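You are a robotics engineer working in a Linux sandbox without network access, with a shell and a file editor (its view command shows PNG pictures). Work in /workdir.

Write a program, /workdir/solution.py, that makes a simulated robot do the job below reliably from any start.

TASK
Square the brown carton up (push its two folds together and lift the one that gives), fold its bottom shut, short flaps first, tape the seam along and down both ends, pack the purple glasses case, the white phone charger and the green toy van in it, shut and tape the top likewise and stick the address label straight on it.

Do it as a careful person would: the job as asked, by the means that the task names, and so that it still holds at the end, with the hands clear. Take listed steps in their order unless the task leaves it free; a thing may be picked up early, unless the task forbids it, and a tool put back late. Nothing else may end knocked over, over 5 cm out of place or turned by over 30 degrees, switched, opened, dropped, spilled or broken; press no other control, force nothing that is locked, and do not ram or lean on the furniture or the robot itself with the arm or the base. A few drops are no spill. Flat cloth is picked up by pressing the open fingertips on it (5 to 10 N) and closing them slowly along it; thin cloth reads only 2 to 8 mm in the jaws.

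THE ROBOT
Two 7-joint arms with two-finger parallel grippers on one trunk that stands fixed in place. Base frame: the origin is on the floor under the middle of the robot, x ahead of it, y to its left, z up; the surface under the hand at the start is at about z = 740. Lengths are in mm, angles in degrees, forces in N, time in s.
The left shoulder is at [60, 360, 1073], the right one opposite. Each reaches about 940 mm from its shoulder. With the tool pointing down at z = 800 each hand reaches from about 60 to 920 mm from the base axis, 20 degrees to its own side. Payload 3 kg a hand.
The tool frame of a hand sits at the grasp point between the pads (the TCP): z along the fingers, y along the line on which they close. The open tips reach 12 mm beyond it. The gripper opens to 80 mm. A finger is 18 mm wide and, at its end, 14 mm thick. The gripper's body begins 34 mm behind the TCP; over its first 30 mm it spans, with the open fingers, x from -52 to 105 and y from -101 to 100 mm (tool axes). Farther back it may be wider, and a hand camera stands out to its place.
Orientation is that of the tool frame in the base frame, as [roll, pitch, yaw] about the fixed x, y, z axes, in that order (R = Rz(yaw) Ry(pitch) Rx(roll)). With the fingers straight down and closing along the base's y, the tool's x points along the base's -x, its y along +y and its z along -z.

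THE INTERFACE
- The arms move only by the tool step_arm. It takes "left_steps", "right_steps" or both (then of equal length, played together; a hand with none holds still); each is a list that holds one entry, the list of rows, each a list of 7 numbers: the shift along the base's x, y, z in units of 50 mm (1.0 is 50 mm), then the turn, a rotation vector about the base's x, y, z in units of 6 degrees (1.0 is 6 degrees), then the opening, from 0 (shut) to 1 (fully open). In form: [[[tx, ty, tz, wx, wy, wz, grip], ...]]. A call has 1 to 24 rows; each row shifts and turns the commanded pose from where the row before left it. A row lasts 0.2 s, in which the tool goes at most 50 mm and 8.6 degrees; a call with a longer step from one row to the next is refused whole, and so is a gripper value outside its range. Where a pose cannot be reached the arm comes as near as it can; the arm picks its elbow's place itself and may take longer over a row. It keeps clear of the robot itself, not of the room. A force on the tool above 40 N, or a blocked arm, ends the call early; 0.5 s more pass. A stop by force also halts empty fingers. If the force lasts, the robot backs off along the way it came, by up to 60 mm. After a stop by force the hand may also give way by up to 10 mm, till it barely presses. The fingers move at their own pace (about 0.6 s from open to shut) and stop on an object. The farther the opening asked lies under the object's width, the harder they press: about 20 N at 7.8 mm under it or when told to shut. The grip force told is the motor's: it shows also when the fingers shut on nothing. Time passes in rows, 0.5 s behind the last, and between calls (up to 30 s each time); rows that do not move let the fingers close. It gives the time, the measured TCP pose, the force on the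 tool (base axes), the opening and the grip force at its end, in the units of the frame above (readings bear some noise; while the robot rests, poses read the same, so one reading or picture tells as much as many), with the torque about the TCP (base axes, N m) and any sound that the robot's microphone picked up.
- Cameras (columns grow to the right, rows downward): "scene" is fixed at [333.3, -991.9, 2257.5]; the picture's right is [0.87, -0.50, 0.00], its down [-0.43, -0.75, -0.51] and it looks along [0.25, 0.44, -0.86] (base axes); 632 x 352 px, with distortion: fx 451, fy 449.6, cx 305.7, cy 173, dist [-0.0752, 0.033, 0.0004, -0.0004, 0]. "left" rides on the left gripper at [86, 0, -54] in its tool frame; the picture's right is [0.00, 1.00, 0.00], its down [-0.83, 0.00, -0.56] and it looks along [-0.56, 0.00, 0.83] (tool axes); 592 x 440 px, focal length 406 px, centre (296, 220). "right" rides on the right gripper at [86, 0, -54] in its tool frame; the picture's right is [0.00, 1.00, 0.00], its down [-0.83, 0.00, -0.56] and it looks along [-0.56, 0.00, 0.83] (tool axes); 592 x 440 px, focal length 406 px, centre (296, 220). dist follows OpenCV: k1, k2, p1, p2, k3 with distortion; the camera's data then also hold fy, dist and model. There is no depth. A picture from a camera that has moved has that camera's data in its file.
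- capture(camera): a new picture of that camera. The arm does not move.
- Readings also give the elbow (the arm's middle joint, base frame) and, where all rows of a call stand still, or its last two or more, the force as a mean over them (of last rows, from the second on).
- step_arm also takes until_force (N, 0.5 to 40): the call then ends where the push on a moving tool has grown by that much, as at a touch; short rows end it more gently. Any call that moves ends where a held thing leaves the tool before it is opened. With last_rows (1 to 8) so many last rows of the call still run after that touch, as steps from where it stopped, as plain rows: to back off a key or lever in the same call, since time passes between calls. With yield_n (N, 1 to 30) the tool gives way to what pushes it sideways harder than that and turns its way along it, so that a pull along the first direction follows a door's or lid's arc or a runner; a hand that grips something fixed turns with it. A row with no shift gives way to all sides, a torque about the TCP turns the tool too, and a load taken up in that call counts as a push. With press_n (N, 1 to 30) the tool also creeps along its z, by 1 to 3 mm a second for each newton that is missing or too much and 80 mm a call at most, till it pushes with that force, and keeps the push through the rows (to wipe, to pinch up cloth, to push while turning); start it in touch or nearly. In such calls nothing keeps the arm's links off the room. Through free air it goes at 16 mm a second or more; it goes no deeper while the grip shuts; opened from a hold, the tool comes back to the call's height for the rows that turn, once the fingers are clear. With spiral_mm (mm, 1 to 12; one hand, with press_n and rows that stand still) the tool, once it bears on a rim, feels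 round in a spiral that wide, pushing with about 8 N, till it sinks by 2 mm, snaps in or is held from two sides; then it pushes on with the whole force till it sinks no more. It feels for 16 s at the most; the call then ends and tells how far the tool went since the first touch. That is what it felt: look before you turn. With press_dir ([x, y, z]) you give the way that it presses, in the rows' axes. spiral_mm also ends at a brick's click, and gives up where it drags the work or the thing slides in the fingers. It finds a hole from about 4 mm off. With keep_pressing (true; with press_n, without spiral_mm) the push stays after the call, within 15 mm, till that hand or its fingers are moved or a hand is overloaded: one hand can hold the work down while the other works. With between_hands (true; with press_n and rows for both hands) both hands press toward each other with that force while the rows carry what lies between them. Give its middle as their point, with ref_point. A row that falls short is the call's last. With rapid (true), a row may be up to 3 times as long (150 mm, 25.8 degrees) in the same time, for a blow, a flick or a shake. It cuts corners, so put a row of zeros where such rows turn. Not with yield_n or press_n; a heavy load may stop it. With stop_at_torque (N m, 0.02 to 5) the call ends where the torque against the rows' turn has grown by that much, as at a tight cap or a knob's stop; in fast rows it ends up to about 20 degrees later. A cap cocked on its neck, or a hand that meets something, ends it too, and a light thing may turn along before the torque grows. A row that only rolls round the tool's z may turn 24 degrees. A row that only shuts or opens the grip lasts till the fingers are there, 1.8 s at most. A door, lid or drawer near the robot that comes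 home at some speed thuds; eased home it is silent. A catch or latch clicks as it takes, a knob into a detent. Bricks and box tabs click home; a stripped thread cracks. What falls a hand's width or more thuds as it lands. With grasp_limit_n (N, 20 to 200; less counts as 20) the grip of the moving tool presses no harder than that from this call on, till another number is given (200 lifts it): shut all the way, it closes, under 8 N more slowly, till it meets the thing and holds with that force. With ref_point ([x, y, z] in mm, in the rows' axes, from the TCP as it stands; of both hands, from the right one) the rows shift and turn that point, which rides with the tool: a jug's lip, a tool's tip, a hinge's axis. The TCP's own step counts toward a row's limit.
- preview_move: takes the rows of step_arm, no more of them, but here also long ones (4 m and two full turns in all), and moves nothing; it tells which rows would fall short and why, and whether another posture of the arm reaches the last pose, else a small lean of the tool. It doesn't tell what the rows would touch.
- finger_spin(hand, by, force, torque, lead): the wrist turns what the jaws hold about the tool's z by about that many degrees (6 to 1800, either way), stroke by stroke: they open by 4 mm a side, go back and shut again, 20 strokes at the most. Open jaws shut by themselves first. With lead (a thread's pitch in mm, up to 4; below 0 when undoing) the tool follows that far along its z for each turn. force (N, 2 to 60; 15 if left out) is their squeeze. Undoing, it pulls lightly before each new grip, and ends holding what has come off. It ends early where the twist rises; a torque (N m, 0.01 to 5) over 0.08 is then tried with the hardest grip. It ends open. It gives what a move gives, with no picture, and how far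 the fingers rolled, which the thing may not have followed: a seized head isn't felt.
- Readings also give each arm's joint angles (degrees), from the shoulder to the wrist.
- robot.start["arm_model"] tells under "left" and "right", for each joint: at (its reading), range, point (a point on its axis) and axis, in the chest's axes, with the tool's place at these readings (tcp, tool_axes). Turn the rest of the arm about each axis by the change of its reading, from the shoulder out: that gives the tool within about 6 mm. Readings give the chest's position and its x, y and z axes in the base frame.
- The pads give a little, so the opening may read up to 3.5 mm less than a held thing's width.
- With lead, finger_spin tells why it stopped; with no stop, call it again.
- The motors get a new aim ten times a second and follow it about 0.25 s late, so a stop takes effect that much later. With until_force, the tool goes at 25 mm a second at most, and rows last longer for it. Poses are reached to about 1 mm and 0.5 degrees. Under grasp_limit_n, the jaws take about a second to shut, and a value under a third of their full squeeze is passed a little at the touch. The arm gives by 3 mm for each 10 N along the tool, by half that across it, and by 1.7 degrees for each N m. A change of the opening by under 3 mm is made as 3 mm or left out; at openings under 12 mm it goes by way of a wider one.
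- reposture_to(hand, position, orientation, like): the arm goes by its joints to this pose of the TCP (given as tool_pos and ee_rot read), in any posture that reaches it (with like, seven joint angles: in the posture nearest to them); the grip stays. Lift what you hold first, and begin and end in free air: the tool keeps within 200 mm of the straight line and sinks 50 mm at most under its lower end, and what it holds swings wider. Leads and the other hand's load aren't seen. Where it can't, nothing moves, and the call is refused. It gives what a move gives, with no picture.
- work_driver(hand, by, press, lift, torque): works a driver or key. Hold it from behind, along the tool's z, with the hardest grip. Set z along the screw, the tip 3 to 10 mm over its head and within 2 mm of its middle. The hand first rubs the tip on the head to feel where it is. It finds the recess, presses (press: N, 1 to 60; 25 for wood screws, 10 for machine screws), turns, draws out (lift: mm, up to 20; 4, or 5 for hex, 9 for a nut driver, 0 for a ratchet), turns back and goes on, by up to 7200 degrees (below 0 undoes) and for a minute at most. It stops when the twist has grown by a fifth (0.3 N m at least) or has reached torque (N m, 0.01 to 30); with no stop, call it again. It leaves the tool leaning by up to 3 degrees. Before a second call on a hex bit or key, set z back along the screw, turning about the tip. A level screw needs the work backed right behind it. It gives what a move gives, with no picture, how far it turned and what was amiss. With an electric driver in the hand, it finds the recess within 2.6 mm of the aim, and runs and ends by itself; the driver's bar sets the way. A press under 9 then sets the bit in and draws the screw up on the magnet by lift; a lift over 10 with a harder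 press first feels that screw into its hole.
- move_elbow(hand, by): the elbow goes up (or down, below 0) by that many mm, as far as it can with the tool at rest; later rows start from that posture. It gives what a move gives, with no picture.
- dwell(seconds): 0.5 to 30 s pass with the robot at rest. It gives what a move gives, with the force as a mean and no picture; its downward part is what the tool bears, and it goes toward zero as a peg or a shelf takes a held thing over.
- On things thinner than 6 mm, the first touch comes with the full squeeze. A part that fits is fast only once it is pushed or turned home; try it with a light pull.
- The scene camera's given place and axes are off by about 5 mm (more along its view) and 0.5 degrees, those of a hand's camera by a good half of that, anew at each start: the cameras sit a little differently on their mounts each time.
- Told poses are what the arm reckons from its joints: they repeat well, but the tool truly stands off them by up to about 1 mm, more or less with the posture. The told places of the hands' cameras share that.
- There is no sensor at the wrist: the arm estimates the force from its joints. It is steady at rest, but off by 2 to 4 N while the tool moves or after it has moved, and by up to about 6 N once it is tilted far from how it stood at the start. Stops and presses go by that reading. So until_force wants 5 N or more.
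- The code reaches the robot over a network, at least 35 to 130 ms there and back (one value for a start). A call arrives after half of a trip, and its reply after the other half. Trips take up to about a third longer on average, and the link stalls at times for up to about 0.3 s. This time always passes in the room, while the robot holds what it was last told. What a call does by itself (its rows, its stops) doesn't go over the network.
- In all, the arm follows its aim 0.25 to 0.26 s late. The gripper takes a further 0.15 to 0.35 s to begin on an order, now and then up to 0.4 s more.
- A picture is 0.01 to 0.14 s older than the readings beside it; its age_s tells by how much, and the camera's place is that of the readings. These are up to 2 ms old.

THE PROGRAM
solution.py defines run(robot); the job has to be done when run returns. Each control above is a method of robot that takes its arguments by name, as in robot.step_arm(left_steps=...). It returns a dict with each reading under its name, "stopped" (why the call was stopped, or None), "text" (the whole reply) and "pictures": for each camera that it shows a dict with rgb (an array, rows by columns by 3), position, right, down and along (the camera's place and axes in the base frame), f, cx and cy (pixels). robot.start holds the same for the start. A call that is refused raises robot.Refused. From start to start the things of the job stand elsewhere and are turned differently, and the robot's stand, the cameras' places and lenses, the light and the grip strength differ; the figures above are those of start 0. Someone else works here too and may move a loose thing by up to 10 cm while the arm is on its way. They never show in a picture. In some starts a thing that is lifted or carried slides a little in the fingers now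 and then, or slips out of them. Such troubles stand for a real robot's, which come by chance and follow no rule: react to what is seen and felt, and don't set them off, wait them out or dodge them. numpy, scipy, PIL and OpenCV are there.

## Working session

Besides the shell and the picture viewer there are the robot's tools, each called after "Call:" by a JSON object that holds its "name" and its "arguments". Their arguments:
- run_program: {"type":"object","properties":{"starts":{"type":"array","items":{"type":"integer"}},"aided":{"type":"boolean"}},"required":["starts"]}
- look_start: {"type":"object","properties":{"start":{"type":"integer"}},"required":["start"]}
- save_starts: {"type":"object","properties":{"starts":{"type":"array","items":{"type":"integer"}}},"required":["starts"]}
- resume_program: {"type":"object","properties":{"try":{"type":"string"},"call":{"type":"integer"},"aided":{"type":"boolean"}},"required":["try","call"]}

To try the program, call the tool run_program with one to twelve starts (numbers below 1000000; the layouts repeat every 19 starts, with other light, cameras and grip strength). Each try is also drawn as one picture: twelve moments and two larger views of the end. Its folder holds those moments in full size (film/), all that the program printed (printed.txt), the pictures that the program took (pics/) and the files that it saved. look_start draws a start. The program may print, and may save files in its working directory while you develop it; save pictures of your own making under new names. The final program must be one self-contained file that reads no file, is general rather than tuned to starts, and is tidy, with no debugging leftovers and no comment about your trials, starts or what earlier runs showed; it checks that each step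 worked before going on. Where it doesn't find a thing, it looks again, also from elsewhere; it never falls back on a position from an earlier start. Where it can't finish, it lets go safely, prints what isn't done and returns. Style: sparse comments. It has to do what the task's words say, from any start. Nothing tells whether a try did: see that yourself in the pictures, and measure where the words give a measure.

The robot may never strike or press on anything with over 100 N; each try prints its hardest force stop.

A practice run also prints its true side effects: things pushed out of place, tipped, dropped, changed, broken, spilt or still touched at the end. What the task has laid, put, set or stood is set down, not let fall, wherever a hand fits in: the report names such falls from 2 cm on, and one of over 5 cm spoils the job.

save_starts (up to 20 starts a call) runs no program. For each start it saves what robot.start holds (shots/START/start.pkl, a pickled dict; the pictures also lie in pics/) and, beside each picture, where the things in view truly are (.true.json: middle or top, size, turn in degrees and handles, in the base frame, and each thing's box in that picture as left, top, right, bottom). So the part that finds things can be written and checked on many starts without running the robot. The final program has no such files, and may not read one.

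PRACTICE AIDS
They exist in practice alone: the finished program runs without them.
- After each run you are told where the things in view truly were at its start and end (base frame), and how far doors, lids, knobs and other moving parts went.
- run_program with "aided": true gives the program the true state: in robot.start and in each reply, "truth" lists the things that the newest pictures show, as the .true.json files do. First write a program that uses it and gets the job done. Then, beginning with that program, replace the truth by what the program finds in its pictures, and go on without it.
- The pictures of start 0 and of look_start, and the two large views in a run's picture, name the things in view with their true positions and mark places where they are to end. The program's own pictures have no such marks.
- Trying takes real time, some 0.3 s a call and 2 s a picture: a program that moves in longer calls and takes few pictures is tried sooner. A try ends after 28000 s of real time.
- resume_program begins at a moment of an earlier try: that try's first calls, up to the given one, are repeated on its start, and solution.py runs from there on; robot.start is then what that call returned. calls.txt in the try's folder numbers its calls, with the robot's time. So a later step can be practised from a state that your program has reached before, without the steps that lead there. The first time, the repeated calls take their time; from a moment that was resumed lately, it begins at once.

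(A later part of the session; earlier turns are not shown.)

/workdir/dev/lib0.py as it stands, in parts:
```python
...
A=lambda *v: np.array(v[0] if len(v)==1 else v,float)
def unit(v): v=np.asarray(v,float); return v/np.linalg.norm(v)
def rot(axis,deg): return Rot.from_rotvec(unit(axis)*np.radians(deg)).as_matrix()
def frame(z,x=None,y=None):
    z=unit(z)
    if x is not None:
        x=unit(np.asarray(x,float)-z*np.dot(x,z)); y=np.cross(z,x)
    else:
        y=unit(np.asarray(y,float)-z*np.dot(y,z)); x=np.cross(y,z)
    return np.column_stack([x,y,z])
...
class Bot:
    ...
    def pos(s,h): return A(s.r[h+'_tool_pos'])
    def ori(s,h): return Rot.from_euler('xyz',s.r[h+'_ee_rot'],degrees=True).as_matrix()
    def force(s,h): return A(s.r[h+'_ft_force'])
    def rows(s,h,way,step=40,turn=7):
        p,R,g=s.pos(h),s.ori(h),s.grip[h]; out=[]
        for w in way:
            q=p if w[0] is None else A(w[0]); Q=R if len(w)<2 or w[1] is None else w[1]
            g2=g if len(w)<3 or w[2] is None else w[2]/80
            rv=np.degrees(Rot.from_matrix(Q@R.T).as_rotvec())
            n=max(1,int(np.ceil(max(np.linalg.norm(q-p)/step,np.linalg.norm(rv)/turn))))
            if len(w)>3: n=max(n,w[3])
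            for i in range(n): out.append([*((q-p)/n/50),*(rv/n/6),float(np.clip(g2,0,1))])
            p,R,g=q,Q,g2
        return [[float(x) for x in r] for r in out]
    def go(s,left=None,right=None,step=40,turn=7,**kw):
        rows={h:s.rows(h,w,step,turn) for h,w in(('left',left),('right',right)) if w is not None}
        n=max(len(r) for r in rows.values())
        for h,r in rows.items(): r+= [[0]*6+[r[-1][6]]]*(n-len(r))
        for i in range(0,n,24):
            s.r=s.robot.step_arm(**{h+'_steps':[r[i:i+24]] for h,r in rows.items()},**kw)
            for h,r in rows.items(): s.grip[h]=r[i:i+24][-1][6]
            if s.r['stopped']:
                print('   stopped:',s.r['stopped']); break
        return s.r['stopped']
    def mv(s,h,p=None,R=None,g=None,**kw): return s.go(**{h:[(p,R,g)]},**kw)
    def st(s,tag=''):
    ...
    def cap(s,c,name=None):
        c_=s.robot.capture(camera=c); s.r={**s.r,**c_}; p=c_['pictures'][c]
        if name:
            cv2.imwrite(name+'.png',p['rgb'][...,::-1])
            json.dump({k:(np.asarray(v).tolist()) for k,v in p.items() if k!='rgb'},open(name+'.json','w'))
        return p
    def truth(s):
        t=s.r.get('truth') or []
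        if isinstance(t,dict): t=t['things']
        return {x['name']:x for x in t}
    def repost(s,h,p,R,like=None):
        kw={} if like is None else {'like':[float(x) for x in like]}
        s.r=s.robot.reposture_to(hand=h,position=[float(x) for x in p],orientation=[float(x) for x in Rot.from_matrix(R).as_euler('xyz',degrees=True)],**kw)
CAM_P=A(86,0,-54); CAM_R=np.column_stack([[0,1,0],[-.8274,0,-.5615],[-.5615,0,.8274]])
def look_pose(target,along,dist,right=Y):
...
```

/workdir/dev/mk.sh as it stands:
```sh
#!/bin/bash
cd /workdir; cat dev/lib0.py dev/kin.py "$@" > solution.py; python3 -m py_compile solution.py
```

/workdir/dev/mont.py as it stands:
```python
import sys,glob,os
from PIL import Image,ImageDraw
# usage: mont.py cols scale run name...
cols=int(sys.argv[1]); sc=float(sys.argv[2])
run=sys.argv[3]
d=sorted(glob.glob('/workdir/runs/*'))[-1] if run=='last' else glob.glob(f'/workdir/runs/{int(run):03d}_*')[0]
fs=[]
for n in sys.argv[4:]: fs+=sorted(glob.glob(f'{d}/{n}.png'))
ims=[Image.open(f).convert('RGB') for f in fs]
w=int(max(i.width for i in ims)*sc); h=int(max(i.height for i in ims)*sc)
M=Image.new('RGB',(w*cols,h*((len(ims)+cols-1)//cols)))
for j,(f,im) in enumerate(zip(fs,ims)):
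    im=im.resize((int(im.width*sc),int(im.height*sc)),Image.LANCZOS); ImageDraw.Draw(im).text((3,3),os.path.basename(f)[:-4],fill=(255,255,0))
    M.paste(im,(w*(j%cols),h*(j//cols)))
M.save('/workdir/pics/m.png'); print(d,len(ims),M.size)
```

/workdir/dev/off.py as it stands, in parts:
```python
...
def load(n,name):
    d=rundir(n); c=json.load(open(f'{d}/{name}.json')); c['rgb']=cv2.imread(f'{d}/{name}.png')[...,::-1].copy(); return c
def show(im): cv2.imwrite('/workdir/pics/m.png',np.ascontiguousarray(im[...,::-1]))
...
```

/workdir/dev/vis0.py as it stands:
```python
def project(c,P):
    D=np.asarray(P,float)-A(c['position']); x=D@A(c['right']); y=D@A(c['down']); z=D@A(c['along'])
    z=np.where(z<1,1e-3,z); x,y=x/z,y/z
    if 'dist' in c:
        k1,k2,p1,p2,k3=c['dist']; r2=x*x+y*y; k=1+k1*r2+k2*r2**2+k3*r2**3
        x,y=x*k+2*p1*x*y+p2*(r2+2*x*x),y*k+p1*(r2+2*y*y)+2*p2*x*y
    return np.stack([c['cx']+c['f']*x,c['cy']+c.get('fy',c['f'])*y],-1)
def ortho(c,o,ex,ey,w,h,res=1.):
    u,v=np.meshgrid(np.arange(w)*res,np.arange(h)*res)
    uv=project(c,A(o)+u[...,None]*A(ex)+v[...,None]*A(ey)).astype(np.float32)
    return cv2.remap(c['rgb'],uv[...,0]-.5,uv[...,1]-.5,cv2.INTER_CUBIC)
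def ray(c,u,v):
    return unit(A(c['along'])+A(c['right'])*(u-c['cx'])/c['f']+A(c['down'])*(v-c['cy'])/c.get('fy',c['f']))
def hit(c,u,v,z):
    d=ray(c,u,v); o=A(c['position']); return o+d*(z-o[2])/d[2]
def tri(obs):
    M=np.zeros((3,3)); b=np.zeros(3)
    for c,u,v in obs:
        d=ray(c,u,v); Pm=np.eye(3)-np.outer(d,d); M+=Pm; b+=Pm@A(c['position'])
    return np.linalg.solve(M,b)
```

View /workdir/pics/m.png

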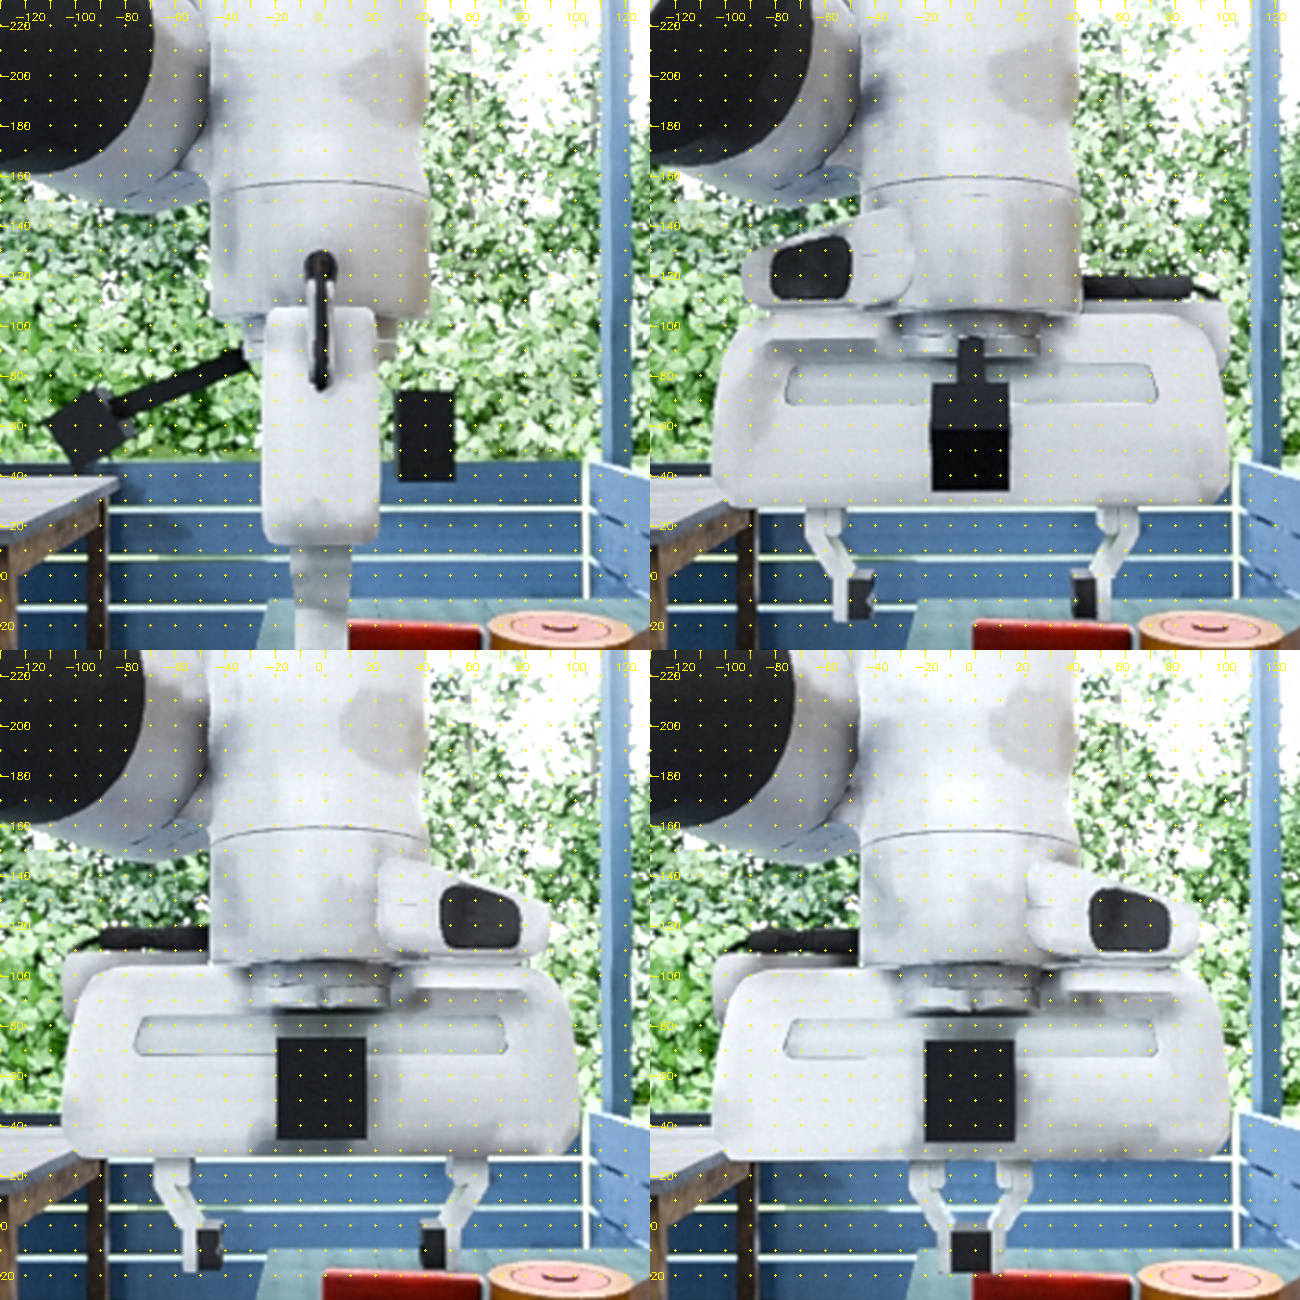

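```bash
cd /workdir && python3 - <<'EOF'
exec(open('/workdir/dev/off.py').read())
ims=[]
for i in range(19):
    s=pickle.load(open(f'shots/{i}/start.pkl','rb'))
    res=4.
    o=A(1400,600,740)
    im=ortho(s['pictures']['scene'],o,-Y,-X,440,250,res)
    for h in('left','right'):
        c=s['pictures'][h]
        u,v=np.meshgrid(np.arange(440)*res,np.arange(250)*res)
        uv=project(c,o-u[...,None]*Y-v[...,None]*X)
        m=(uv[...,0]>2)&(uv[...,0]<590)&(uv[...,1]>2)&(uv[...,1]<325)
        im[m]=ortho(c,o,-Y,-X,440,250,res)[m]
    for x in range(500,1400,100):
        for y in range(-1100,601,100): cv2.circle(im,(int((600-y)/res),int((1400-x)/res)),2 if (y==0 or x==600) else 1,(255,255,0),-1)
    cv2.putText(im,str(i),(5,20),0,.7,(255,0,0),2)
    ims.append(im)
ims.append(ims[0]*0)
show(np.vstack([np.hstack(ims[4*k:4*k+4]) for k in range(5)]))
EOF
```

```text
(no output)
```

View /workdir/pics/m.png

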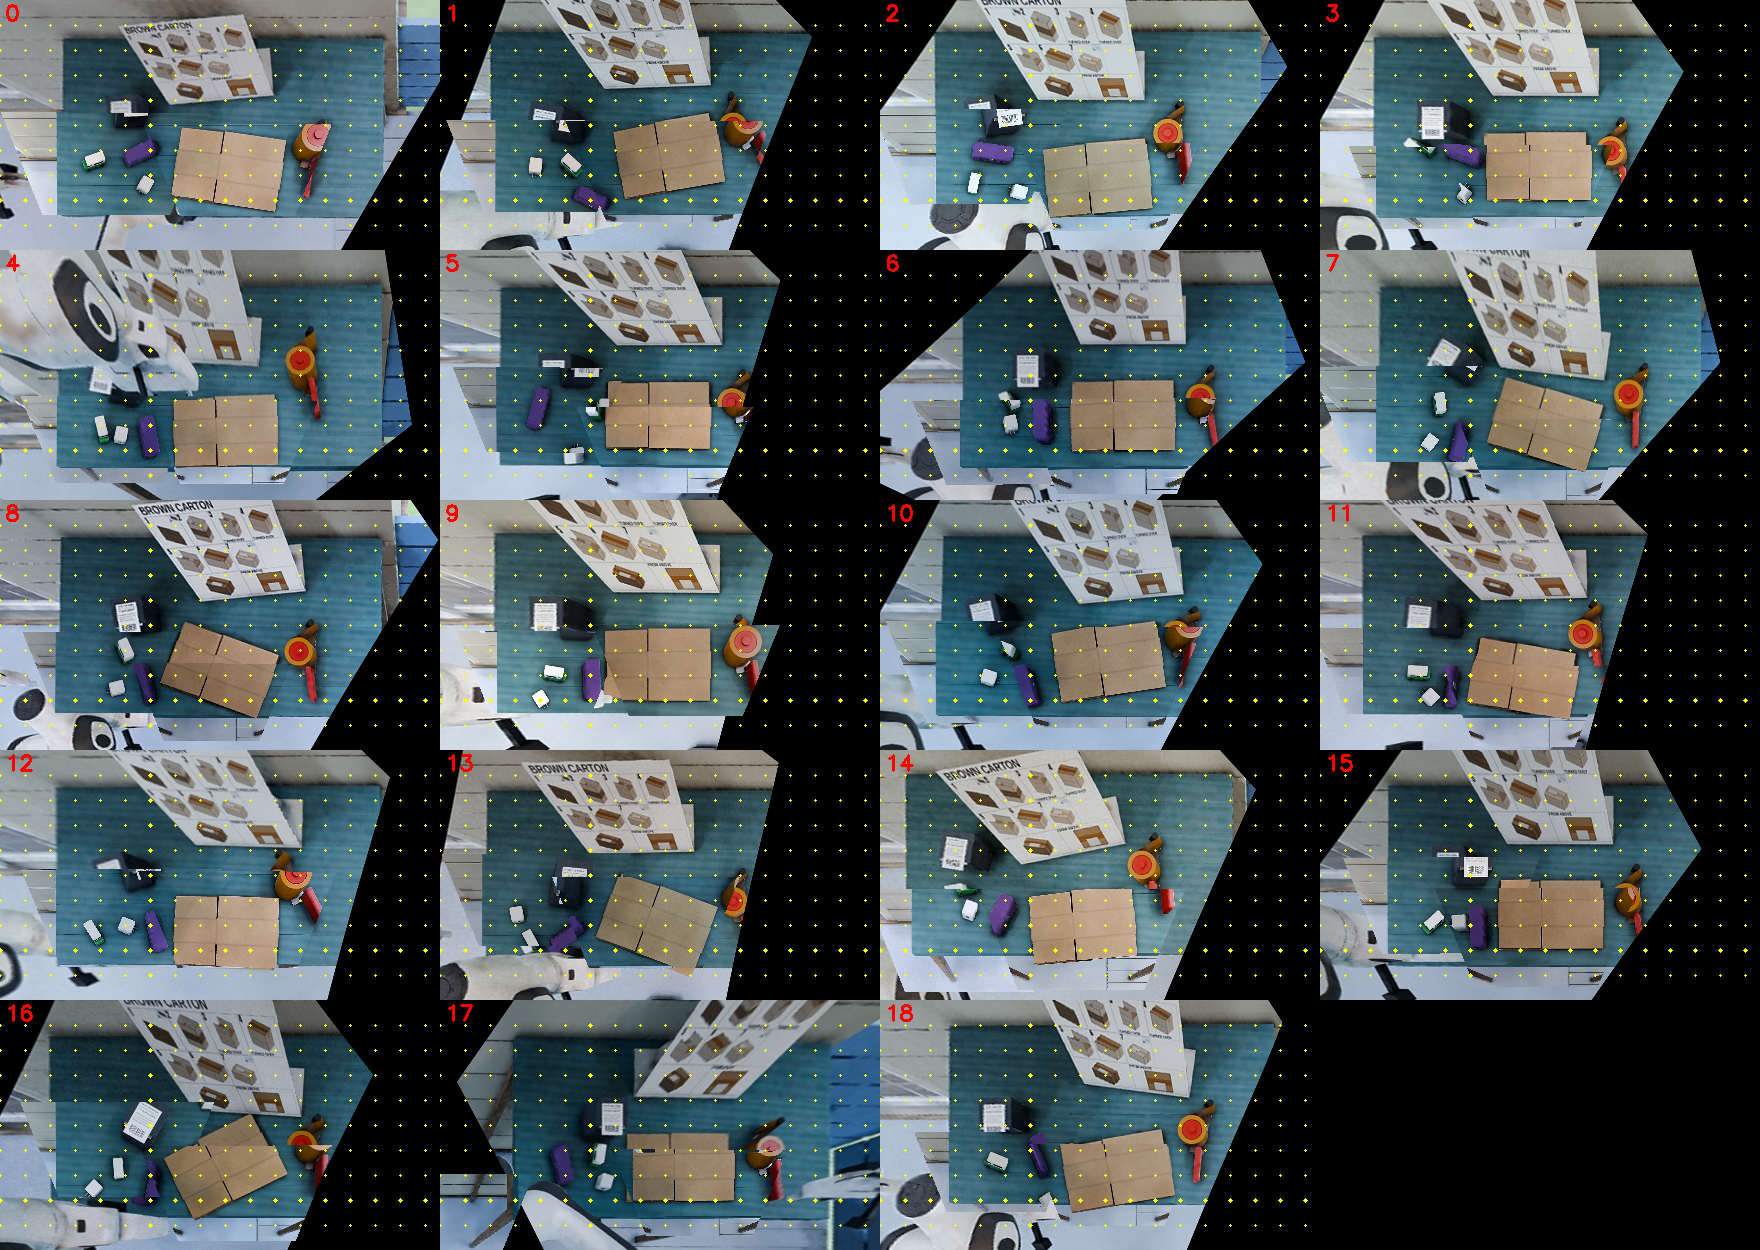

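```bash
cd /workdir && cat >> dev/lib0.py <<'EOF'
def hinges(b):
    T=b.truth()
    return ' '.join(''.join(w[0] for w in n.split()[2:])+'=%g'%t['now'] for n,t in sorted(T.items()) if 'now' in t)+(' in%s yaw%g'%(T['brown carton inside']['top'],T['brown carton inside']['yaw']) if 'brown carton inside' in T else '')
def fs(b,tag=''): print(tag,'L',b.pos('left'),b.force('left'),'R',b.pos('right'),b.force('right'),hinges(b))
def tilt(d,t,cam):
    """fingers lean t degrees from straight down toward the level direction d; camera on d's side (cam=1) or opposite"""
    z=-Z*np.cos(np.radians(t))+unit(d)*np.sin(np.radians(t))
    return frame(z,x=cam*(unit(d)*np.cos(np.radians(t))+Z*np.sin(np.radians(t))))
EOF
cat > dev/e1.py <<'EOF'
def run(robot):
    b=Bot(robot); T=b.truth(); I=T['brown carton inside']
    u=rot(Z,I['yaw'])@X; w=np.cross(Z,u)
    F=A(I['top'])+44.5*w-120*u; F[2]=740
    print(F,u,w)
    RL=tilt(u,30,-1); RR=tilt(-u,15,1)
    lowL=RL@A(9,0,12); leadR=RR@A(9,0,12); lowR=RR@A(-9,0,12)
    pl=F-14*u-lowL+1.5*Z
    pr=F+425*u-leadR; pr[2]=741.5-lowR[2]
    b.go(left=[(pl+120*Z,RL,60)],right=[(pr+120*Z,RR,60)]); fs(b)
    b.cap('scene','a0')
    b.go(left=[(pl,)],right=[(pr,)],step=20); fs(b); print(pl,pr)
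    b.mv('right',pr-30*u,step=3,until_force=10); fs(b,'touch'); b.cap('scene','a1')
    p0=b.pos('right')
    for i,th in enumerate([4,6,9,13,18,25,35,45]):
        t=np.radians(th)
        b.mv('right',p0+u*170*(np.cos(t)-1)+Z*(170*np.sin(t)-6),step=4); fs(b,th)
    b.cap('scene','a2'); fs(b)
EOF
dev/mk.sh dev/e1.py
```

```text
(no output)
```

Call:
{"name": "run_program", "arguments": {"starts": [2], "aided": true}}

```text
start 2: the program ran to its end; ended at 21 s after 14 calls; force stops 0; side effects: lost charger is still touched; picture: runs/006_start2/film.png
truly, at the start (base frame, mm): purple glasses case middle [773.0, 156.0, 758.0], turned -98.0 degrees; brown carton inside top [628.0, -192.0, 828.0], turned -85.0 degrees; white phone charger middle [628.0, 61.0, 754.0], turned -18.0 degrees; green toy van middle [662.0, 226.0, 759.0], turned -12.0 degrees; address label middle [879.0, 119.0, 815.0], turned -81.0 degrees; brown carton back bottom flap middle [594.0, -366.0, 752.0], turned to 0.0 degrees (shut 90.0, open 0.0); brown carton front bottom flap middle [579.0, -196.0, 742.0], turned to 0.0 degrees (shut 90.0, open 0.0); brown carton back wall middle [687.0, -358.0, 752.0], turned to 178.0 degrees (shut 90.0, open 0.0); brown carton left bottom flap middle [580.0, -161.0, 749.0], turned to 0.0 degrees (shut 90.0, open 0.0); brown carton left wall middle [670.0, -153.0, 749.0], turned to 2.0 degrees (shut 90.0, open 0.0); brown carton back top flap middle [781.0, -349.0, 752.0], turned to 0.0 degrees (shut 90.0, open 0.0); brown carton front top flap middle [766.0, -180.0, 742.0], turned to 0.0 degrees (shut 90.0, open 0.0); brown carton left top flap middle [759.0, -146.0, 749.0], turned to 0.0 degrees (shut 90.0, open 0.0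); label feeder middle [905.0, 123.0, 777.0], turned -81.0 degrees
truly, at the end (base frame, mm): purple glasses case middle [773.0, 156.0, 758.0], turned -98.0 degrees; brown carton inside top [627.0, -176.0, 828.0], turned -85.0 degrees; white phone charger middle [629.0, 61.0, 754.0], turned -17.0 degrees; green toy van middle [662.0, 226.0, 759.0], turned -12.0 degrees; address label middle [879.0, 119.0, 815.0], turned -81.0 degrees; brown carton left wall middle [668.0, -137.0, 749.0], turned to 2.0 degrees (shut 90.0, open 0.0); brown carton left top flap middle [757.0, -129.0, 749.0], turned to 0.0 degrees (shut 90.0, open 0.0); brown carton left bottom flap middle [578.0, -145.0, 749.0], turned to 0.0 degrees (shut 90.0, open 0.0); brown carton back wall middle [686.0, -341.0, 752.0], turned to 178.0 degrees (shut 90.0, open 0.0); brown carton front top flap middle [764.0, -164.0, 742.0], turned to 0.0 degrees (shut 90.0, open 0.0); brown carton front bottom flap middle [578.0, -180.0, 742.0], turned to 0.0 degrees (shut 90.0, open 0.0); brown carton back top flap middle [779.0, -333.0, 752.0], turned to 0.0 degrees (shut 90.0, open 0.0); brown carton back bottom flap middle [593.0, -349.0, 752.0], turned to 0.0 degrees (shut 90.0, open 0.0); red tape gun middle [803.0, -571.0, 769.0], turned 6.0 degrees; label feeder middle [905.0, 123.0, 777.0], turned -81.0 degrees; carton leaflet middle [1085.0, -248.0, 873.0], turned -90.0 degrees
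truly, parts that move: brown carton back bottom flap turns from 90 (shut) to 0 (open) degrees: 0 at the start, 0 to 0 on the way, 0 at the end; brown carton front bottom flap turns from 90 (shut) to 0 (open) degrees: 0 at the start, 0 to 0 on the way, 0 at the end; brown carton back wall turns from 90 (shut) to 0 (open) degrees: 178 at the start, 178 to 178 on the way, 178 at the end; brown carton left bottom flap turns from 90 (shut) to 0 (open) degrees: 0 at the start, 0 to 0 on the way, 0 at the end; brown carton left wall turns from 90 (shut) to 0 (open) degrees: 2 at the start, 2 to 2 on the way, 2 at the end; brown carton back top flap turns from 90 (shut) to 0 (open) degrees: 0 at the start, 0 to 0 on the way, 0 at the end; brown carton front top flap turns from 90 (shut) to 0 (open) degrees: 0 at the start, 0 to 0 on the way, 0 at the end; brown carton left top flap turns from 90 (shut) to 0 (open) degrees: 0 at the start, 0 to 0 on the way, 0 at the end
[661.9 -68.6 740. ] [ 0.1 -1.   0. ] [ 1.   0.1 -0. ]
 L [660.9 -56.3 876.5] [ 0.8 -0.4  0.4] R [ 700.  -503.6  875. ] [ 1.2 -0.1  0.4] bbf=0 btf=0 bw=178 fbf=0 ftf=0 lbf=0 ltf=0 lw=2 in[628.0, -192.0, 828.0] yaw-85
 L [662.2 -56.5 767.8] [-3.5 -1.8 20.9] R [ 699.2 -503.4  756.6] [-1.  -0.6  0.3] bbf=0 btf=0 bw=178 fbf=0 ftf=0 lbf=0 ltf=0 lw=2 in[628.0, -192.0, 828.0] yaw-85
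[660.8 -56.4 756.4] [ 699.9 -503.7  755.4]
touch L [662.4 -56.5 767.4] [-3.  -2.  19.8] R [ 697.8 -473.   755. ] [-1.9  0.4  1.2] bbf=0 btf=0 bw=178 fbf=0 ftf=0 lbf=0 ltf=0 lw=2 in[627.0, -177.0, 828.0] yaw-85
4 L [662.5 -56.5 767.4] [-3.6 -1.4 20. ] R [ 697.6 -473.   761.5] [-0.7  0.8 -1.3] bbf=0 btf=0 bw=178 fbf=0 ftf=0 lbf=0 ltf=0 lw=2 in[627.0, -176.0, 828.0] yaw-85
6 L [662.5 -56.5 767.4] [-2.9 -1.8 19.5] R [ 697.6 -472.   766. ] [-0.9  0.6  0.3] bbf=0 btf=0 bw=178 fbf=0 ftf=0 lbf=0 ltf=0 lw=2 in[627.0, -176.0, 828.0] yaw-85
9 L [662.5 -56.5 767.4] [-3.1 -1.5 19.5] R [ 698.4 -470.3  776. ] [-0.5  1.6  0.2] bbf=0 btf=0 bw=178 fbf=0 ftf=0 lbf=0 ltf=0 lw=2 in[627.0, -176.0, 828.0] yaw-85
13 L [662.5 -56.5 767.4] [-2.7 -1.8 19.3] R [ 696.5 -469.5  786.5] [-0.8  0.5  0.2] bbf=0 btf=0 bw=178 fbf=0 ftf=0 lbf=0 ltf=0 lw=2 in[627.0, -176.0, 828.0] yaw-85
18 L [662.5 -56.5 767.4] [-2.5 -2.  18.9] R [ 697.3 -464.6  801.9] [-1.   0.2  0. ] bbf=0 btf=0 bw=178 fbf=0 ftf=0 lbf=0 ltf=0 lw=2 in[627.0, -176.0, 828.0] yaw-85
25 L [662.5 -56.5 767.4] [-3.5 -1.7 20. ] R [ 696.7 -457.3  821.3] [-0.8  0.9 -0.2] bbf=0 btf=0 bw=178 fbf=0 ftf=0 lbf=0 ltf=0 lw=2 in[627.0, -176.0, 828.0] yaw-85
35 L [662.5 -56.5 767.4] [-2.5 -2.  19.3] R [ 694.8 -442.4  847.1] [-0.2 -0.8 -0.4] bbf=0 btf=0 bw=178 fbf=0 ftf=0 lbf=0 ltf=0 lw=2 in[627.0, -176.0, 828.0] yaw-85
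45 L [662.5 -56.5 767.4] [-2.9 -1.9 19.6] R [ 694.  -423.1  869.1] [-0.7  0.7 -0.6] bbf=0 btf=0 bw=178 fbf=0 ftf=0 lbf=0 ltf=0 lw=2 in[627.0, -176.0, 828.0] yaw-85
 L [662.5 -56.5 767.4] [-2.9 -1.9 19.6] R [ 694.  -423.1  869.1] [-0.7  0.7 -0.6] bbf=0 btf=0 bw=178 fbf=0 ftf=0 lbf=0 ltf=0 lw=2 in[627.0, -176.0, 828.0] yaw-85
```

```bash
cd /workdir && python3 dev/mont.py 3 1 last 'a*'; cat runs/006*/printed.txt | head -12
```

```text
/workdir/runs/006_start2 3 (1896, 352)
[661.9 -68.6 740. ] [ 0.1 -1.   0. ] [ 1.   0.1 -0. ]
 L [660.9 -56.3 876.5] [ 0.8 -0.4  0.4] R [ 700.  -503.6  875. ] [ 1.2 -0.1  0.4] bbf=0 btf=0 bw=178 fbf=0 ftf=0 lbf=0 ltf=0 lw=2 in[628.0, -192.0, 828.0] yaw-85
 L [662.2 -56.5 767.8] [-3.5 -1.8 20.9] R [ 699.2 -503.4  756.6] [-1.  -0.6  0.3] bbf=0 btf=0 bw=178 fbf=0 ftf=0 lbf=0 ltf=0 lw=2 in[628.0, -192.0, 828.0] yaw-85
[660.8 -56.4 756.4] [ 699.9 -503.7  755.4]
touch L [662.4 -56.5 767.4] [-3.  -2.  19.8] R [ 697.8 -473.   755. ] [-1.9  0.4  1.2] bbf=0 btf=0 bw=178 fbf=0 ftf=0 lbf=0 ltf=0 lw=2 in[627.0, -177.0, 828.0] yaw-85
4 L [662.5 -56.5 767.4] [-3.6 -1.4 20. ] R [ 697.6 -473.   761.5] [-0.7  0.8 -1.3] bbf=0 btf=0 bw=178 fbf=0 ftf=0 lbf=0 ltf=0 lw=2 in[627.0, -176.0, 828.0] yaw-85
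6 L [662.5 -56.5 767.4] [-2.9 -1.8 19.5] R [ 697.6 -472.   766. ] [-0.9  0.6  0.3] bbf=0 btf=0 bw=178 fbf=0 ftf=0 lbf=0 ltf=0 lw=2 in[627.0, -176.0, 828.0] yaw-85
9 L [662.5 -56.5 767.4] [-3.1 -1.5 19.5] R [ 698.4 -470.3  776. ] [-0.5  1.6  0.2] bbf=0 btf=0 bw=178 fbf=0 ftf=0 lbf=0 ltf=0 lw=2 in[627.0, -176.0, 828.0] yaw-85
13 L [662.5 -56.5 767.4] [-2.7 -1.8 19.3] R [ 696.5 -469.5  786.5] [-0.8  0.5  0.2] bbf=0 btf=0 bw=178 fbf=0 ftf=0 lbf=0 ltf=0 lw=2 in[627.0, -176.0, 828.0] yaw-85
18 L [662.5 -56.5 767.4] [-2.5 -2.  18.9] R [ 697.3 -464.6  801.9] [-1.   0.2  0. ] bbf=0 btf=0 bw=178 fbf=0 ftf=0 lbf=0 ltf=0 lw=2 in[627.0, -176.0, 828.0] yaw-85
25 L [662.5 -56.5 767.4] [-3.5 -1.7 20. ] R [ 696.7 -457.3  821.3] [-0.8  0.9 -0.2] bbf=0 btf=0 bw=178 fbf=0 ftf=0 lbf=0 ltf=0 lw=2 in[627.0, -176.0, 828.0] yaw-85
35 L [662.5 -56.5 767.4] [-2.5 -2.  19.3] R [ 694.8 -442.4  847.1] [-0.2 -0.8 -0.4] bbf=0 btf=0 bw=178 fbf=0 ftf=0 lbf=0 ltf=0 lw=2 in[627.0, -176.0, 828.0] yaw-85
```

View /workdir/pics/m.png

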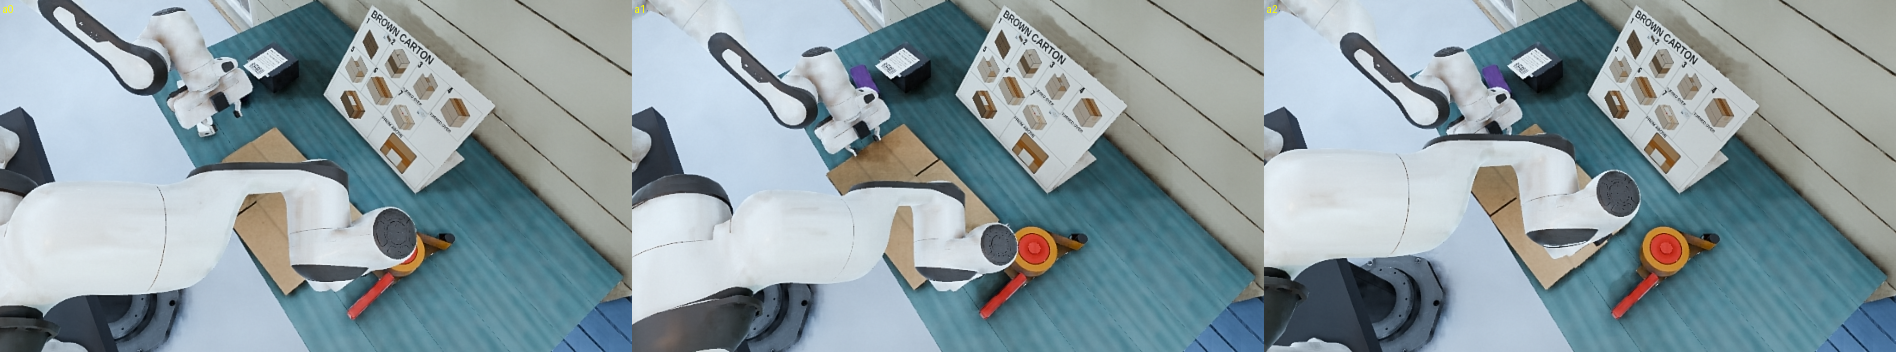

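```bash
cd /workdir && cat >> dev/lib0.py <<'EOF'
def print(*a,**k):
    import builtins
    with open('log.txt','a') as f: builtins.print(*a,**k,file=f)
EOF
sed -i 's/^exec(open(.\/workdir\/dev\/kin.py.).read())$//' dev/off.py; echo "import builtins; print=builtins.print" >> dev/off.py
cat > dev/lg <<'EOF'
#!/bin/bash
d=$(ls -d /workdir/runs/* | tail -1); cat $d/log.txt
EOF
chmod +x dev/lg
cat > dev/e1.py <<'EOF'
def run(robot):
    b=Bot(robot); T=b.truth(); I=T['brown carton inside']
    u=rot(Z,I['yaw'])@X; w=np.cross(Z,u)
    F=A(I['top'])+44.5*w-120*u; F[2]=740
    RL=tilt(u,30,1); RR=tilt(-u,15,1)
    lowL=RL@A(-9,0,12); leadR=RR@A(9,0,12); lowR=RR@A(-9,0,12)
    pl=F-20*u-lowL+1.5*Z
    pr=F+425*u-leadR; pr[2]=741.5-lowR[2]
    b.go(left=[(pl+120*Z,RL,60)],right=[(pr+120*Z,RR,60)]); fs(b)
    b.go(left=[(pl,)],right=[(pr,)],step=20); fs(b); print(pl,pr)
    b.mv('right',pr-6*Z,step=3); fs(b,'press')
    b.mv('right'); fs(b,'zero')
    b.mv('right',b.pos('right')+2*Z); fs(b,'up2')
    b.mv('right',b.pos('right')+2*Z); fs(b,'up2')
    b.mv('right',pr); fs(b,'pr')
    b.mv('right',pr-50*u,step=3,until_force=10); fs(b,'touch'); b.cap('scene','a1')
    p0=b.pos('right')
    for i,th in enumerate([4,6,9,13,18,25,35,45]):
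        t=np.radians(th)
        b.mv('right',p0+u*170*(np.cos(t)-1)+Z*(170*np.sin(t)-6),step=4); fs(b,th)
    b.cap('scene','a2'); fs(b)
EOF
dev/mk.sh dev/e1.py
```

```text
(no output)
```

Call:
{"name": "run_program", "arguments": {"starts": [2], "aided": true}}

```text
start 2: the program ran to its end; ended at 27 s after 18 calls; force stops 0; side effects: post carton left is still touched; picture: runs/007_start2/film.png
truly, at the start (base frame, mm): purple glasses case middle [773.0, 156.0, 758.0], turned -98.0 degrees; brown carton inside top [628.0, -192.0, 828.0], turned -85.0 degrees; white phone charger middle [628.0, 61.0, 754.0], turned -18.0 degrees; green toy van middle [662.0, 226.0, 759.0], turned -12.0 degrees; address label middle [879.0, 119.0, 815.0], turned -81.0 degrees; brown carton back bottom flap middle [594.0, -366.0, 752.0], turned to 0.0 degrees (shut 90.0, open 0.0); brown carton front bottom flap middle [579.0, -196.0, 742.0], turned to 0.0 degrees (shut 90.0, open 0.0); brown carton back wall middle [687.0, -358.0, 752.0], turned to 178.0 degrees (shut 90.0, open 0.0); brown carton left bottom flap middle [580.0, -161.0, 749.0], turned to 0.0 degrees (shut 90.0, open 0.0); brown carton left wall middle [670.0, -153.0, 749.0], turned to 2.0 degrees (shut 90.0, open 0.0); brown carton back top flap middle [781.0, -349.0, 752.0], turned to 0.0 degrees (shut 90.0, open 0.0); brown carton front top flap middle [766.0, -180.0, 742.0], turned to 0.0 degrees (shut 90.0, open 0.0); brown carton left top flap middle [759.0, -146.0, 749.0], turned to 0.0 degrees (shut 90.0, open 0.0); label feeder middle [905.0, 123.0, 777.0], turned -81.0 degrees
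truly, at the end (base frame, mm): purple glasses case middle [773.0, 156.0, 758.0], turned -98.0 degrees; brown carton inside top [628.0, -174.0, 828.0], turned -85.0 degrees; white phone charger middle [628.0, 61.0, 754.0], turned -18.0 degrees; green toy van middle [662.0, 226.0, 759.0], turned -12.0 degrees; address label middle [879.0, 119.0, 815.0], turned -81.0 degrees; brown carton left wall middle [669.0, -135.0, 749.0], turned to 2.0 degrees (shut 90.0, open 0.0); brown carton left bottom flap middle [580.0, -143.0, 749.0], turned to 0.0 degrees (shut 90.0, open 0.0); brown carton left top flap middle [759.0, -128.0, 749.0], turned to 0.0 degrees (shut 90.0, open 0.0); brown carton back wall middle [686.0, -340.0, 752.0], turned to 178.0 degrees (shut 90.0, open 0.0); brown carton front bottom flap middle [579.0, -178.0, 742.0], turned to 0.0 degrees (shut 90.0, open 0.0); brown carton front top flap middle [766.0, -163.0, 742.0], turned to 0.0 degrees (shut 90.0, open 0.0); brown carton back bottom flap middle [592.0, -347.0, 752.0], turned to 0.0 degrees (shut 90.0, open 0.0); brown carton back top flap middle [779.0, -332.0, 752.0], turned to 0.0 degrees (shut 90.0, open 0.0); red tape gun middle [804.0, -572.0, 769.0], turned 6.0 degrees; label feeder middle [905.0, 123.0, 777.0], turned -81.0 degrees; carton leaflet middle [1085.0, -248.0, 873.0], turned -90.0 degrees
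truly, parts that move: brown carton back bottom flap turns from 90 (shut) to 0 (open) degrees: 0 at the start, 0 to 0 on the way, 0 at the end; brown carton front bottom flap turns from 90 (shut) to 0 (open) degrees: 0 at the start, 0 to 0 on the way, 0 at the end; brown carton back wall turns from 90 (shut) to 0 (open) degrees: 178 at the start, 178 to 178 on the way, 178 at the end; brown carton left bottom flap turns from 90 (shut) to 0 (open) degrees: 0 at the start, 0 to 0 on the way, 0 at the end; brown carton left wall turns from 90 (shut) to 0 (open) degrees: 2 at the start, 2 to 2 on the way, 2 at the end; brown carton back top flap turns from 90 (shut) to 0 (open) degrees: 0 at the start, 0 to 0 on the way, 0 at the end; brown carton front top flap turns from 90 (shut) to 0 (open) degrees: 0 at the start, 0 to 0 on the way, 0 at the end; brown carton left top flap turns from 90 (shut) to 0 (open) degrees: 0 at the start, 0 to 0 on the way, 0 at the end
```

```bash
cd /workdir && dev/lg
```

```text
 L [660.  -50.2 876.6] [ 2.4 -0.8  1. ] R [ 700.1 -503.7  874.5] [-0.5  0.6  1.3] bbf=0 btf=0 bw=178 fbf=0 ftf=0 lbf=0 ltf=0 lw=2 in[628.0, -192.0, 828.0] yaw-85
 L [660.5 -49.5 756.6] [0.8 0.2 1. ] R [ 699.6 -503.1  756.7] [-0.7  1.   2.1] bbf=0 btf=0 bw=178 fbf=0 ftf=0 lbf=0 ltf=0 lw=2 in[628.0, -192.0, 828.0] yaw-85
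[660.3 -50.4 756.4] [ 699.9 -503.7  755.4]
press L [660.2 -49.1 756.7] [0.8 0.  0.9] R [ 700.7 -503.1  754.5] [-4.2  3.4 10.9] bbf=0 btf=0 bw=178 fbf=0 ftf=0 lbf=0 ltf=0 lw=2 in[628.0, -192.0, 828.0] yaw-85
zero L [660.2 -49.1 756.6] [0.8 0.  0.8] R [ 700.7 -503.1  754.5] [-3.7  3.3 10.7] bbf=0 btf=0 bw=178 fbf=0 ftf=0 lbf=0 ltf=0 lw=2 in[628.0, -192.0, 828.0] yaw-85
up2 L [660.4 -49.2 756.5] [0.8 0.1 0.8] R [ 700.7 -503.1  754.5] [-1.6  2.6  6.1] bbf=0 btf=0 bw=178 fbf=0 ftf=0 lbf=0 ltf=0 lw=2 in[628.0, -192.0, 828.0] yaw-85
up2 L [660.4 -49.2 756.5] [0.8 0.  0.7] R [ 700.6 -503.1  754.5] [-0.4  2.   2.6] bbf=0 btf=0 bw=178 fbf=0 ftf=0 lbf=0 ltf=0 lw=2 in[628.0, -192.0, 828.0] yaw-85
pr L [660.4 -49.2 756.5] [0.9 0.  0.8] R [ 700.6 -503.2  754.5] [0.  2.2 2.5] bbf=0 btf=0 bw=178 fbf=0 ftf=0 lbf=0 ltf=0 lw=2 in[628.0, -192.0, 828.0] yaw-85
   stopped: stopped in row 14 (right hand): the force on the tool changed by as much as was asked; the commanded pose now lies on the row's line, as far along as the tool got
touch L [662.2 -46.3 758.3] [0.1 0.8 1.8] R [ 696.5 -472.1  754.9] [-1.3  1.2  1.8] bbf=0 btf=0 bw=178 fbf=0 ftf=0 lbf=0 ltf=0 lw=2 in[628.0, -174.0, 828.0] yaw-85
4 L [662.2 -46.3 758.3] [ 0.7 -0.1  2. ] R [ 696.  -472.2  760.7] [-0.5 -0.3  0.9] bbf=0 btf=0 bw=178 fbf=0 ftf=0 lbf=0 ltf=0 lw=2 in[628.0, -174.0, 828.0] yaw-85
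6 L [662.2 -46.3 758.3] [-0.1  0.4  2.6] R [ 696.7 -470.8  767.2] [-1.3  1.9  0.3] bbf=0 btf=0 bw=178 fbf=0 ftf=0 lbf=0 ltf=0 lw=2 in[628.0, -174.0, 828.0] yaw-85
9 L [662.2 -46.3 758.3] [ 0.7 -0.3  2. ] R [ 695.9 -470.3  774.9] [-0.7  0.4  0.4] bbf=0 btf=0 bw=178 fbf=0 ftf=0 lbf=0 ltf=0 lw=2 in[628.0, -174.0, 828.0] yaw-85
13 L [662.2 -46.3 758.3] [ 0.5 -0.2  2.1] R [ 696.9 -468.1  787.7] [-0.3  1.8 -0.9] bbf=0 btf=0 bw=178 fbf=0 ftf=0 lbf=0 ltf=0 lw=2 in[628.0, -174.0, 828.0] yaw-85
18 L [662.2 -46.3 758.2] [0.1 0.  2.7] R [ 695.4 -463.1  801.9] [ 0.7  1.6 -0.2] bbf=0 btf=0 bw=178 fbf=0 ftf=0 lbf=0 ltf=0 lw=2 in[628.0, -174.0, 828.0] yaw-85
25 L [662.2 -46.3 758.2] [ 0.2 -0.2  2.2] R [ 695.9 -456.8  819.9] [-1.2  1.4  1.9] bbf=0 btf=0 bw=178 fbf=0 ftf=0 lbf=0 ltf=0 lw=2 in[628.0, -174.0, 828.0] yaw-85
35 L [662.1 -46.3 758.2] [ 0.4 -0.1  2.1] R [ 693.  -441.9  846.2] [-1.1  0.9 -0.5] bbf=0 btf=0 bw=178 fbf=0 ftf=0 lbf=0 ltf=0 lw=2 in[628.0, -174.0, 828.0] yaw-85
45 L [662.2 -46.3 758.2] [ 0.4 -0.3  2.4] R [ 692.3 -422.2  870.1] [-0.9 -0.9  0.4] bbf=0 btf=0 bw=178 fbf=0 ftf=0 lbf=0 ltf=0 lw=2 in[628.0, -174.0, 828.0] yaw-85
 L [662.2 -46.3 758.2] [ 0.4 -0.3  2.4] R [ 692.3 -422.2  870.1] [-0.9 -0.9  0.4] bbf=0 btf=0 bw=178 fbf=0 ftf=0 lbf=0 ltf=0 lw=2 in[628.0, -174.0, 828.0] yaw-85
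```

```bash
cd /workdir && python3 - <<'EOF'
s=open('dev/lib0.py').read()
s=s.replace("""        s.n=0
""","""        s.cmd={}; s.sync()
    def sync(s,*hs):
        for h in hs or('left','right'): s.cmd[h]=(s.pos(h),s.ori(h))
    def cp(s,h): return s.cmd[h][0].copy()
    def cr(s,h): return s.cmd[h][1].copy()
""")
s=s.replace("p,R,g=s.pos(h),s.ori(h),s.grip[h]; out=[]","p,R=s.cmd[h]; g=s.grip[h]; out=[]")
s=s.replace("            p,R,g=q,Q,g2\n","            p,R,g=q,Q,g2\n        s.cmd[h]=(p,R)\n")
s=s.replace("print('   stopped:',s.r['stopped']); break","print('   stopped:',s.r['stopped']); s.sync(); break")
s=s.replace("        return s.r['stopped']\n","""        odd=[l for l in s.r['text'].split('\\n') if l and not l.startswith(('left_','right_','right j','left j','chest','clock','stopped'))]
        if odd: print('   note:',odd)
        return s.r['stopped']
""")
s=s.replace("""degrees=True)],**kw)
""","""degrees=True)],**kw); s.cmd[h]=(A(p),R)
""")
open('dev/lib0.py','w').write(s)
s=open('dev/e1.py').read()
a=s.index("    b.mv('right',pr-6*Z"); 
s=s[:a]+"""    b.mv('right',pr-50*u,step=3,until_force=8); fs(b,'touch')
    b.mv('right',b.cp('right')-4*u,step=2); fs(b,'4')
    b.mv('right',b.cp('right')-3*u,step=2); fs(b,'7')
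    p0=b.cp('right')
    for i,th in enumerate([3,4,6,9,13,18,25,35,45,55,65]):
        t=np.radians(th)
        b.mv('right',p0+u*170*(np.cos(t)-1)+Z*(170*np.sin(t)-6),step=4); fs(b,th)
        if th in(18,45): b.cap('scene','a%d'%th)
    b.cap('scene','a65'); fs(b)
"""
open('dev/e1.py','w').write(s)
EOF
dev/mk.sh dev/e1.py
```

```text
(no output)
```

Call:
{"name": "run_program", "arguments": {"starts": [2], "aided": true}}

```text
start 2: the program ran to its end; ended at 30 s after 19 calls; force stops 1, the hardest at 41 N; side effects: none; picture: runs/008_start2/film.png
truly, at the start (base frame, mm): purple glasses case middle [773.0, 156.0, 758.0], turned -98.0 degrees; brown carton inside top [628.0, -192.0, 828.0], turned -85.0 degrees; white phone charger middle [628.0, 61.0, 754.0], turned -18.0 degrees; green toy van middle [662.0, 226.0, 759.0], turned -12.0 degrees; address label middle [879.0, 119.0, 815.0], turned -81.0 degrees; brown carton back bottom flap middle [594.0, -366.0, 752.0], turned to 0.0 degrees (shut 90.0, open 0.0); brown carton front bottom flap middle [579.0, -196.0, 742.0], turned to 0.0 degrees (shut 90.0, open 0.0); brown carton back wall middle [687.0, -358.0, 752.0], turned to 178.0 degrees (shut 90.0, open 0.0); brown carton left bottom flap middle [580.0, -161.0, 749.0], turned to 0.0 degrees (shut 90.0, open 0.0); brown carton left wall middle [670.0, -153.0, 749.0], turned to 2.0 degrees (shut 90.0, open 0.0); brown carton back top flap middle [781.0, -349.0, 752.0], turned to 0.0 degrees (shut 90.0, open 0.0); brown carton front top flap middle [766.0, -180.0, 742.0], turned to 0.0 degrees (shut 90.0, open 0.0); brown carton left top flap middle [759.0, -146.0, 749.0], turned to 0.0 degrees (shut 90.0, open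 0.0); label feeder middle [905.0, 123.0, 777.0], turned -81.0 degrees
truly, at the end (base frame, mm): purple glasses case middle [773.0, 156.0, 758.0], turned -98.0 degrees; white phone charger middle [628.0, 61.0, 754.0], turned -18.0 degrees; green toy van middle [662.0, 226.0, 759.0], turned -12.0 degrees; address label middle [879.0, 119.0, 815.0], turned -81.0 degrees; brown carton left wall middle [669.0, -109.0, 749.0], turned to 2.0 degrees (shut 90.0, open 0.0); brown carton left top flap middle [759.0, -102.0, 749.0], turned to -0.0 degrees (shut 90.0, open 0.0); brown carton left bottom flap middle [580.0, -116.0, 748.0], turned to 0.2 degrees (shut 90.0, open 0.0); brown carton front top flap middle [766.0, -137.0, 742.0], turned to 0.3 degrees (shut 90.0, open 0.0); brown carton front bottom flap middle [579.0, -152.0, 742.0], turned to 0.1 degrees (shut 90.0, open 0.0); brown carton back wall middle [685.0, -314.0, 752.0], turned to 178.0 degrees (shut 90.0, open 0.0); brown carton back bottom flap middle [592.0, -321.0, 751.0], turned to 0.4 degrees (shut 90.0, open 0.0); brown carton back top flap middle [779.0, -306.0, 751.0], turned to 0.4 degrees (shut 90.0, open 0.0); red tape gun middle [803.0, -571.0, 769.0], turned 6.0 degrees; label feeder middle [905.0, 123.0, 777.0], turned -81.0 degrees; carton leaflet middle [1085.0, -248.0, 873.0], turned -90.0 degrees
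truly, parts that move: brown carton back bottom flap turns from 90 (shut) to 0 (open) degrees: 0 at the start, 0 to 0.4 on the way, 0.4 at the end; brown carton front bottom flap turns from 90 (shut) to 0 (open) degrees: 0 at the start, 0 to 0.1 on the way, 0.1 at the end; brown carton back wall turns from 90 (shut) to 0 (open) degrees: 178 at the start, 178 to 178 on the way, 178 at the end; brown carton left bottom flap turns from 90 (shut) to 0 (open) degrees: 0 at the start, 0 to 0.2 on the way, 0.2 at the end; brown carton left wall turns from 90 (shut) to 0 (open) degrees: 2 at the start, 2 to 2 on the way, 2 at the end; brown carton back top flap turns from 90 (shut) to 0 (open) degrees: 0 at the start, 0 to 0.4 on the way, 0.4 at the end; brown carton front top flap turns from 90 (shut) to 0 (open) degrees: 0 at the start, 0 to 0.3 on the way, 0.3 at the end; brown carton left top flap turns from 90 (shut) to 0 (open) degrees: 0 at the start, 0 to 0 on the way, -0 at the end
```

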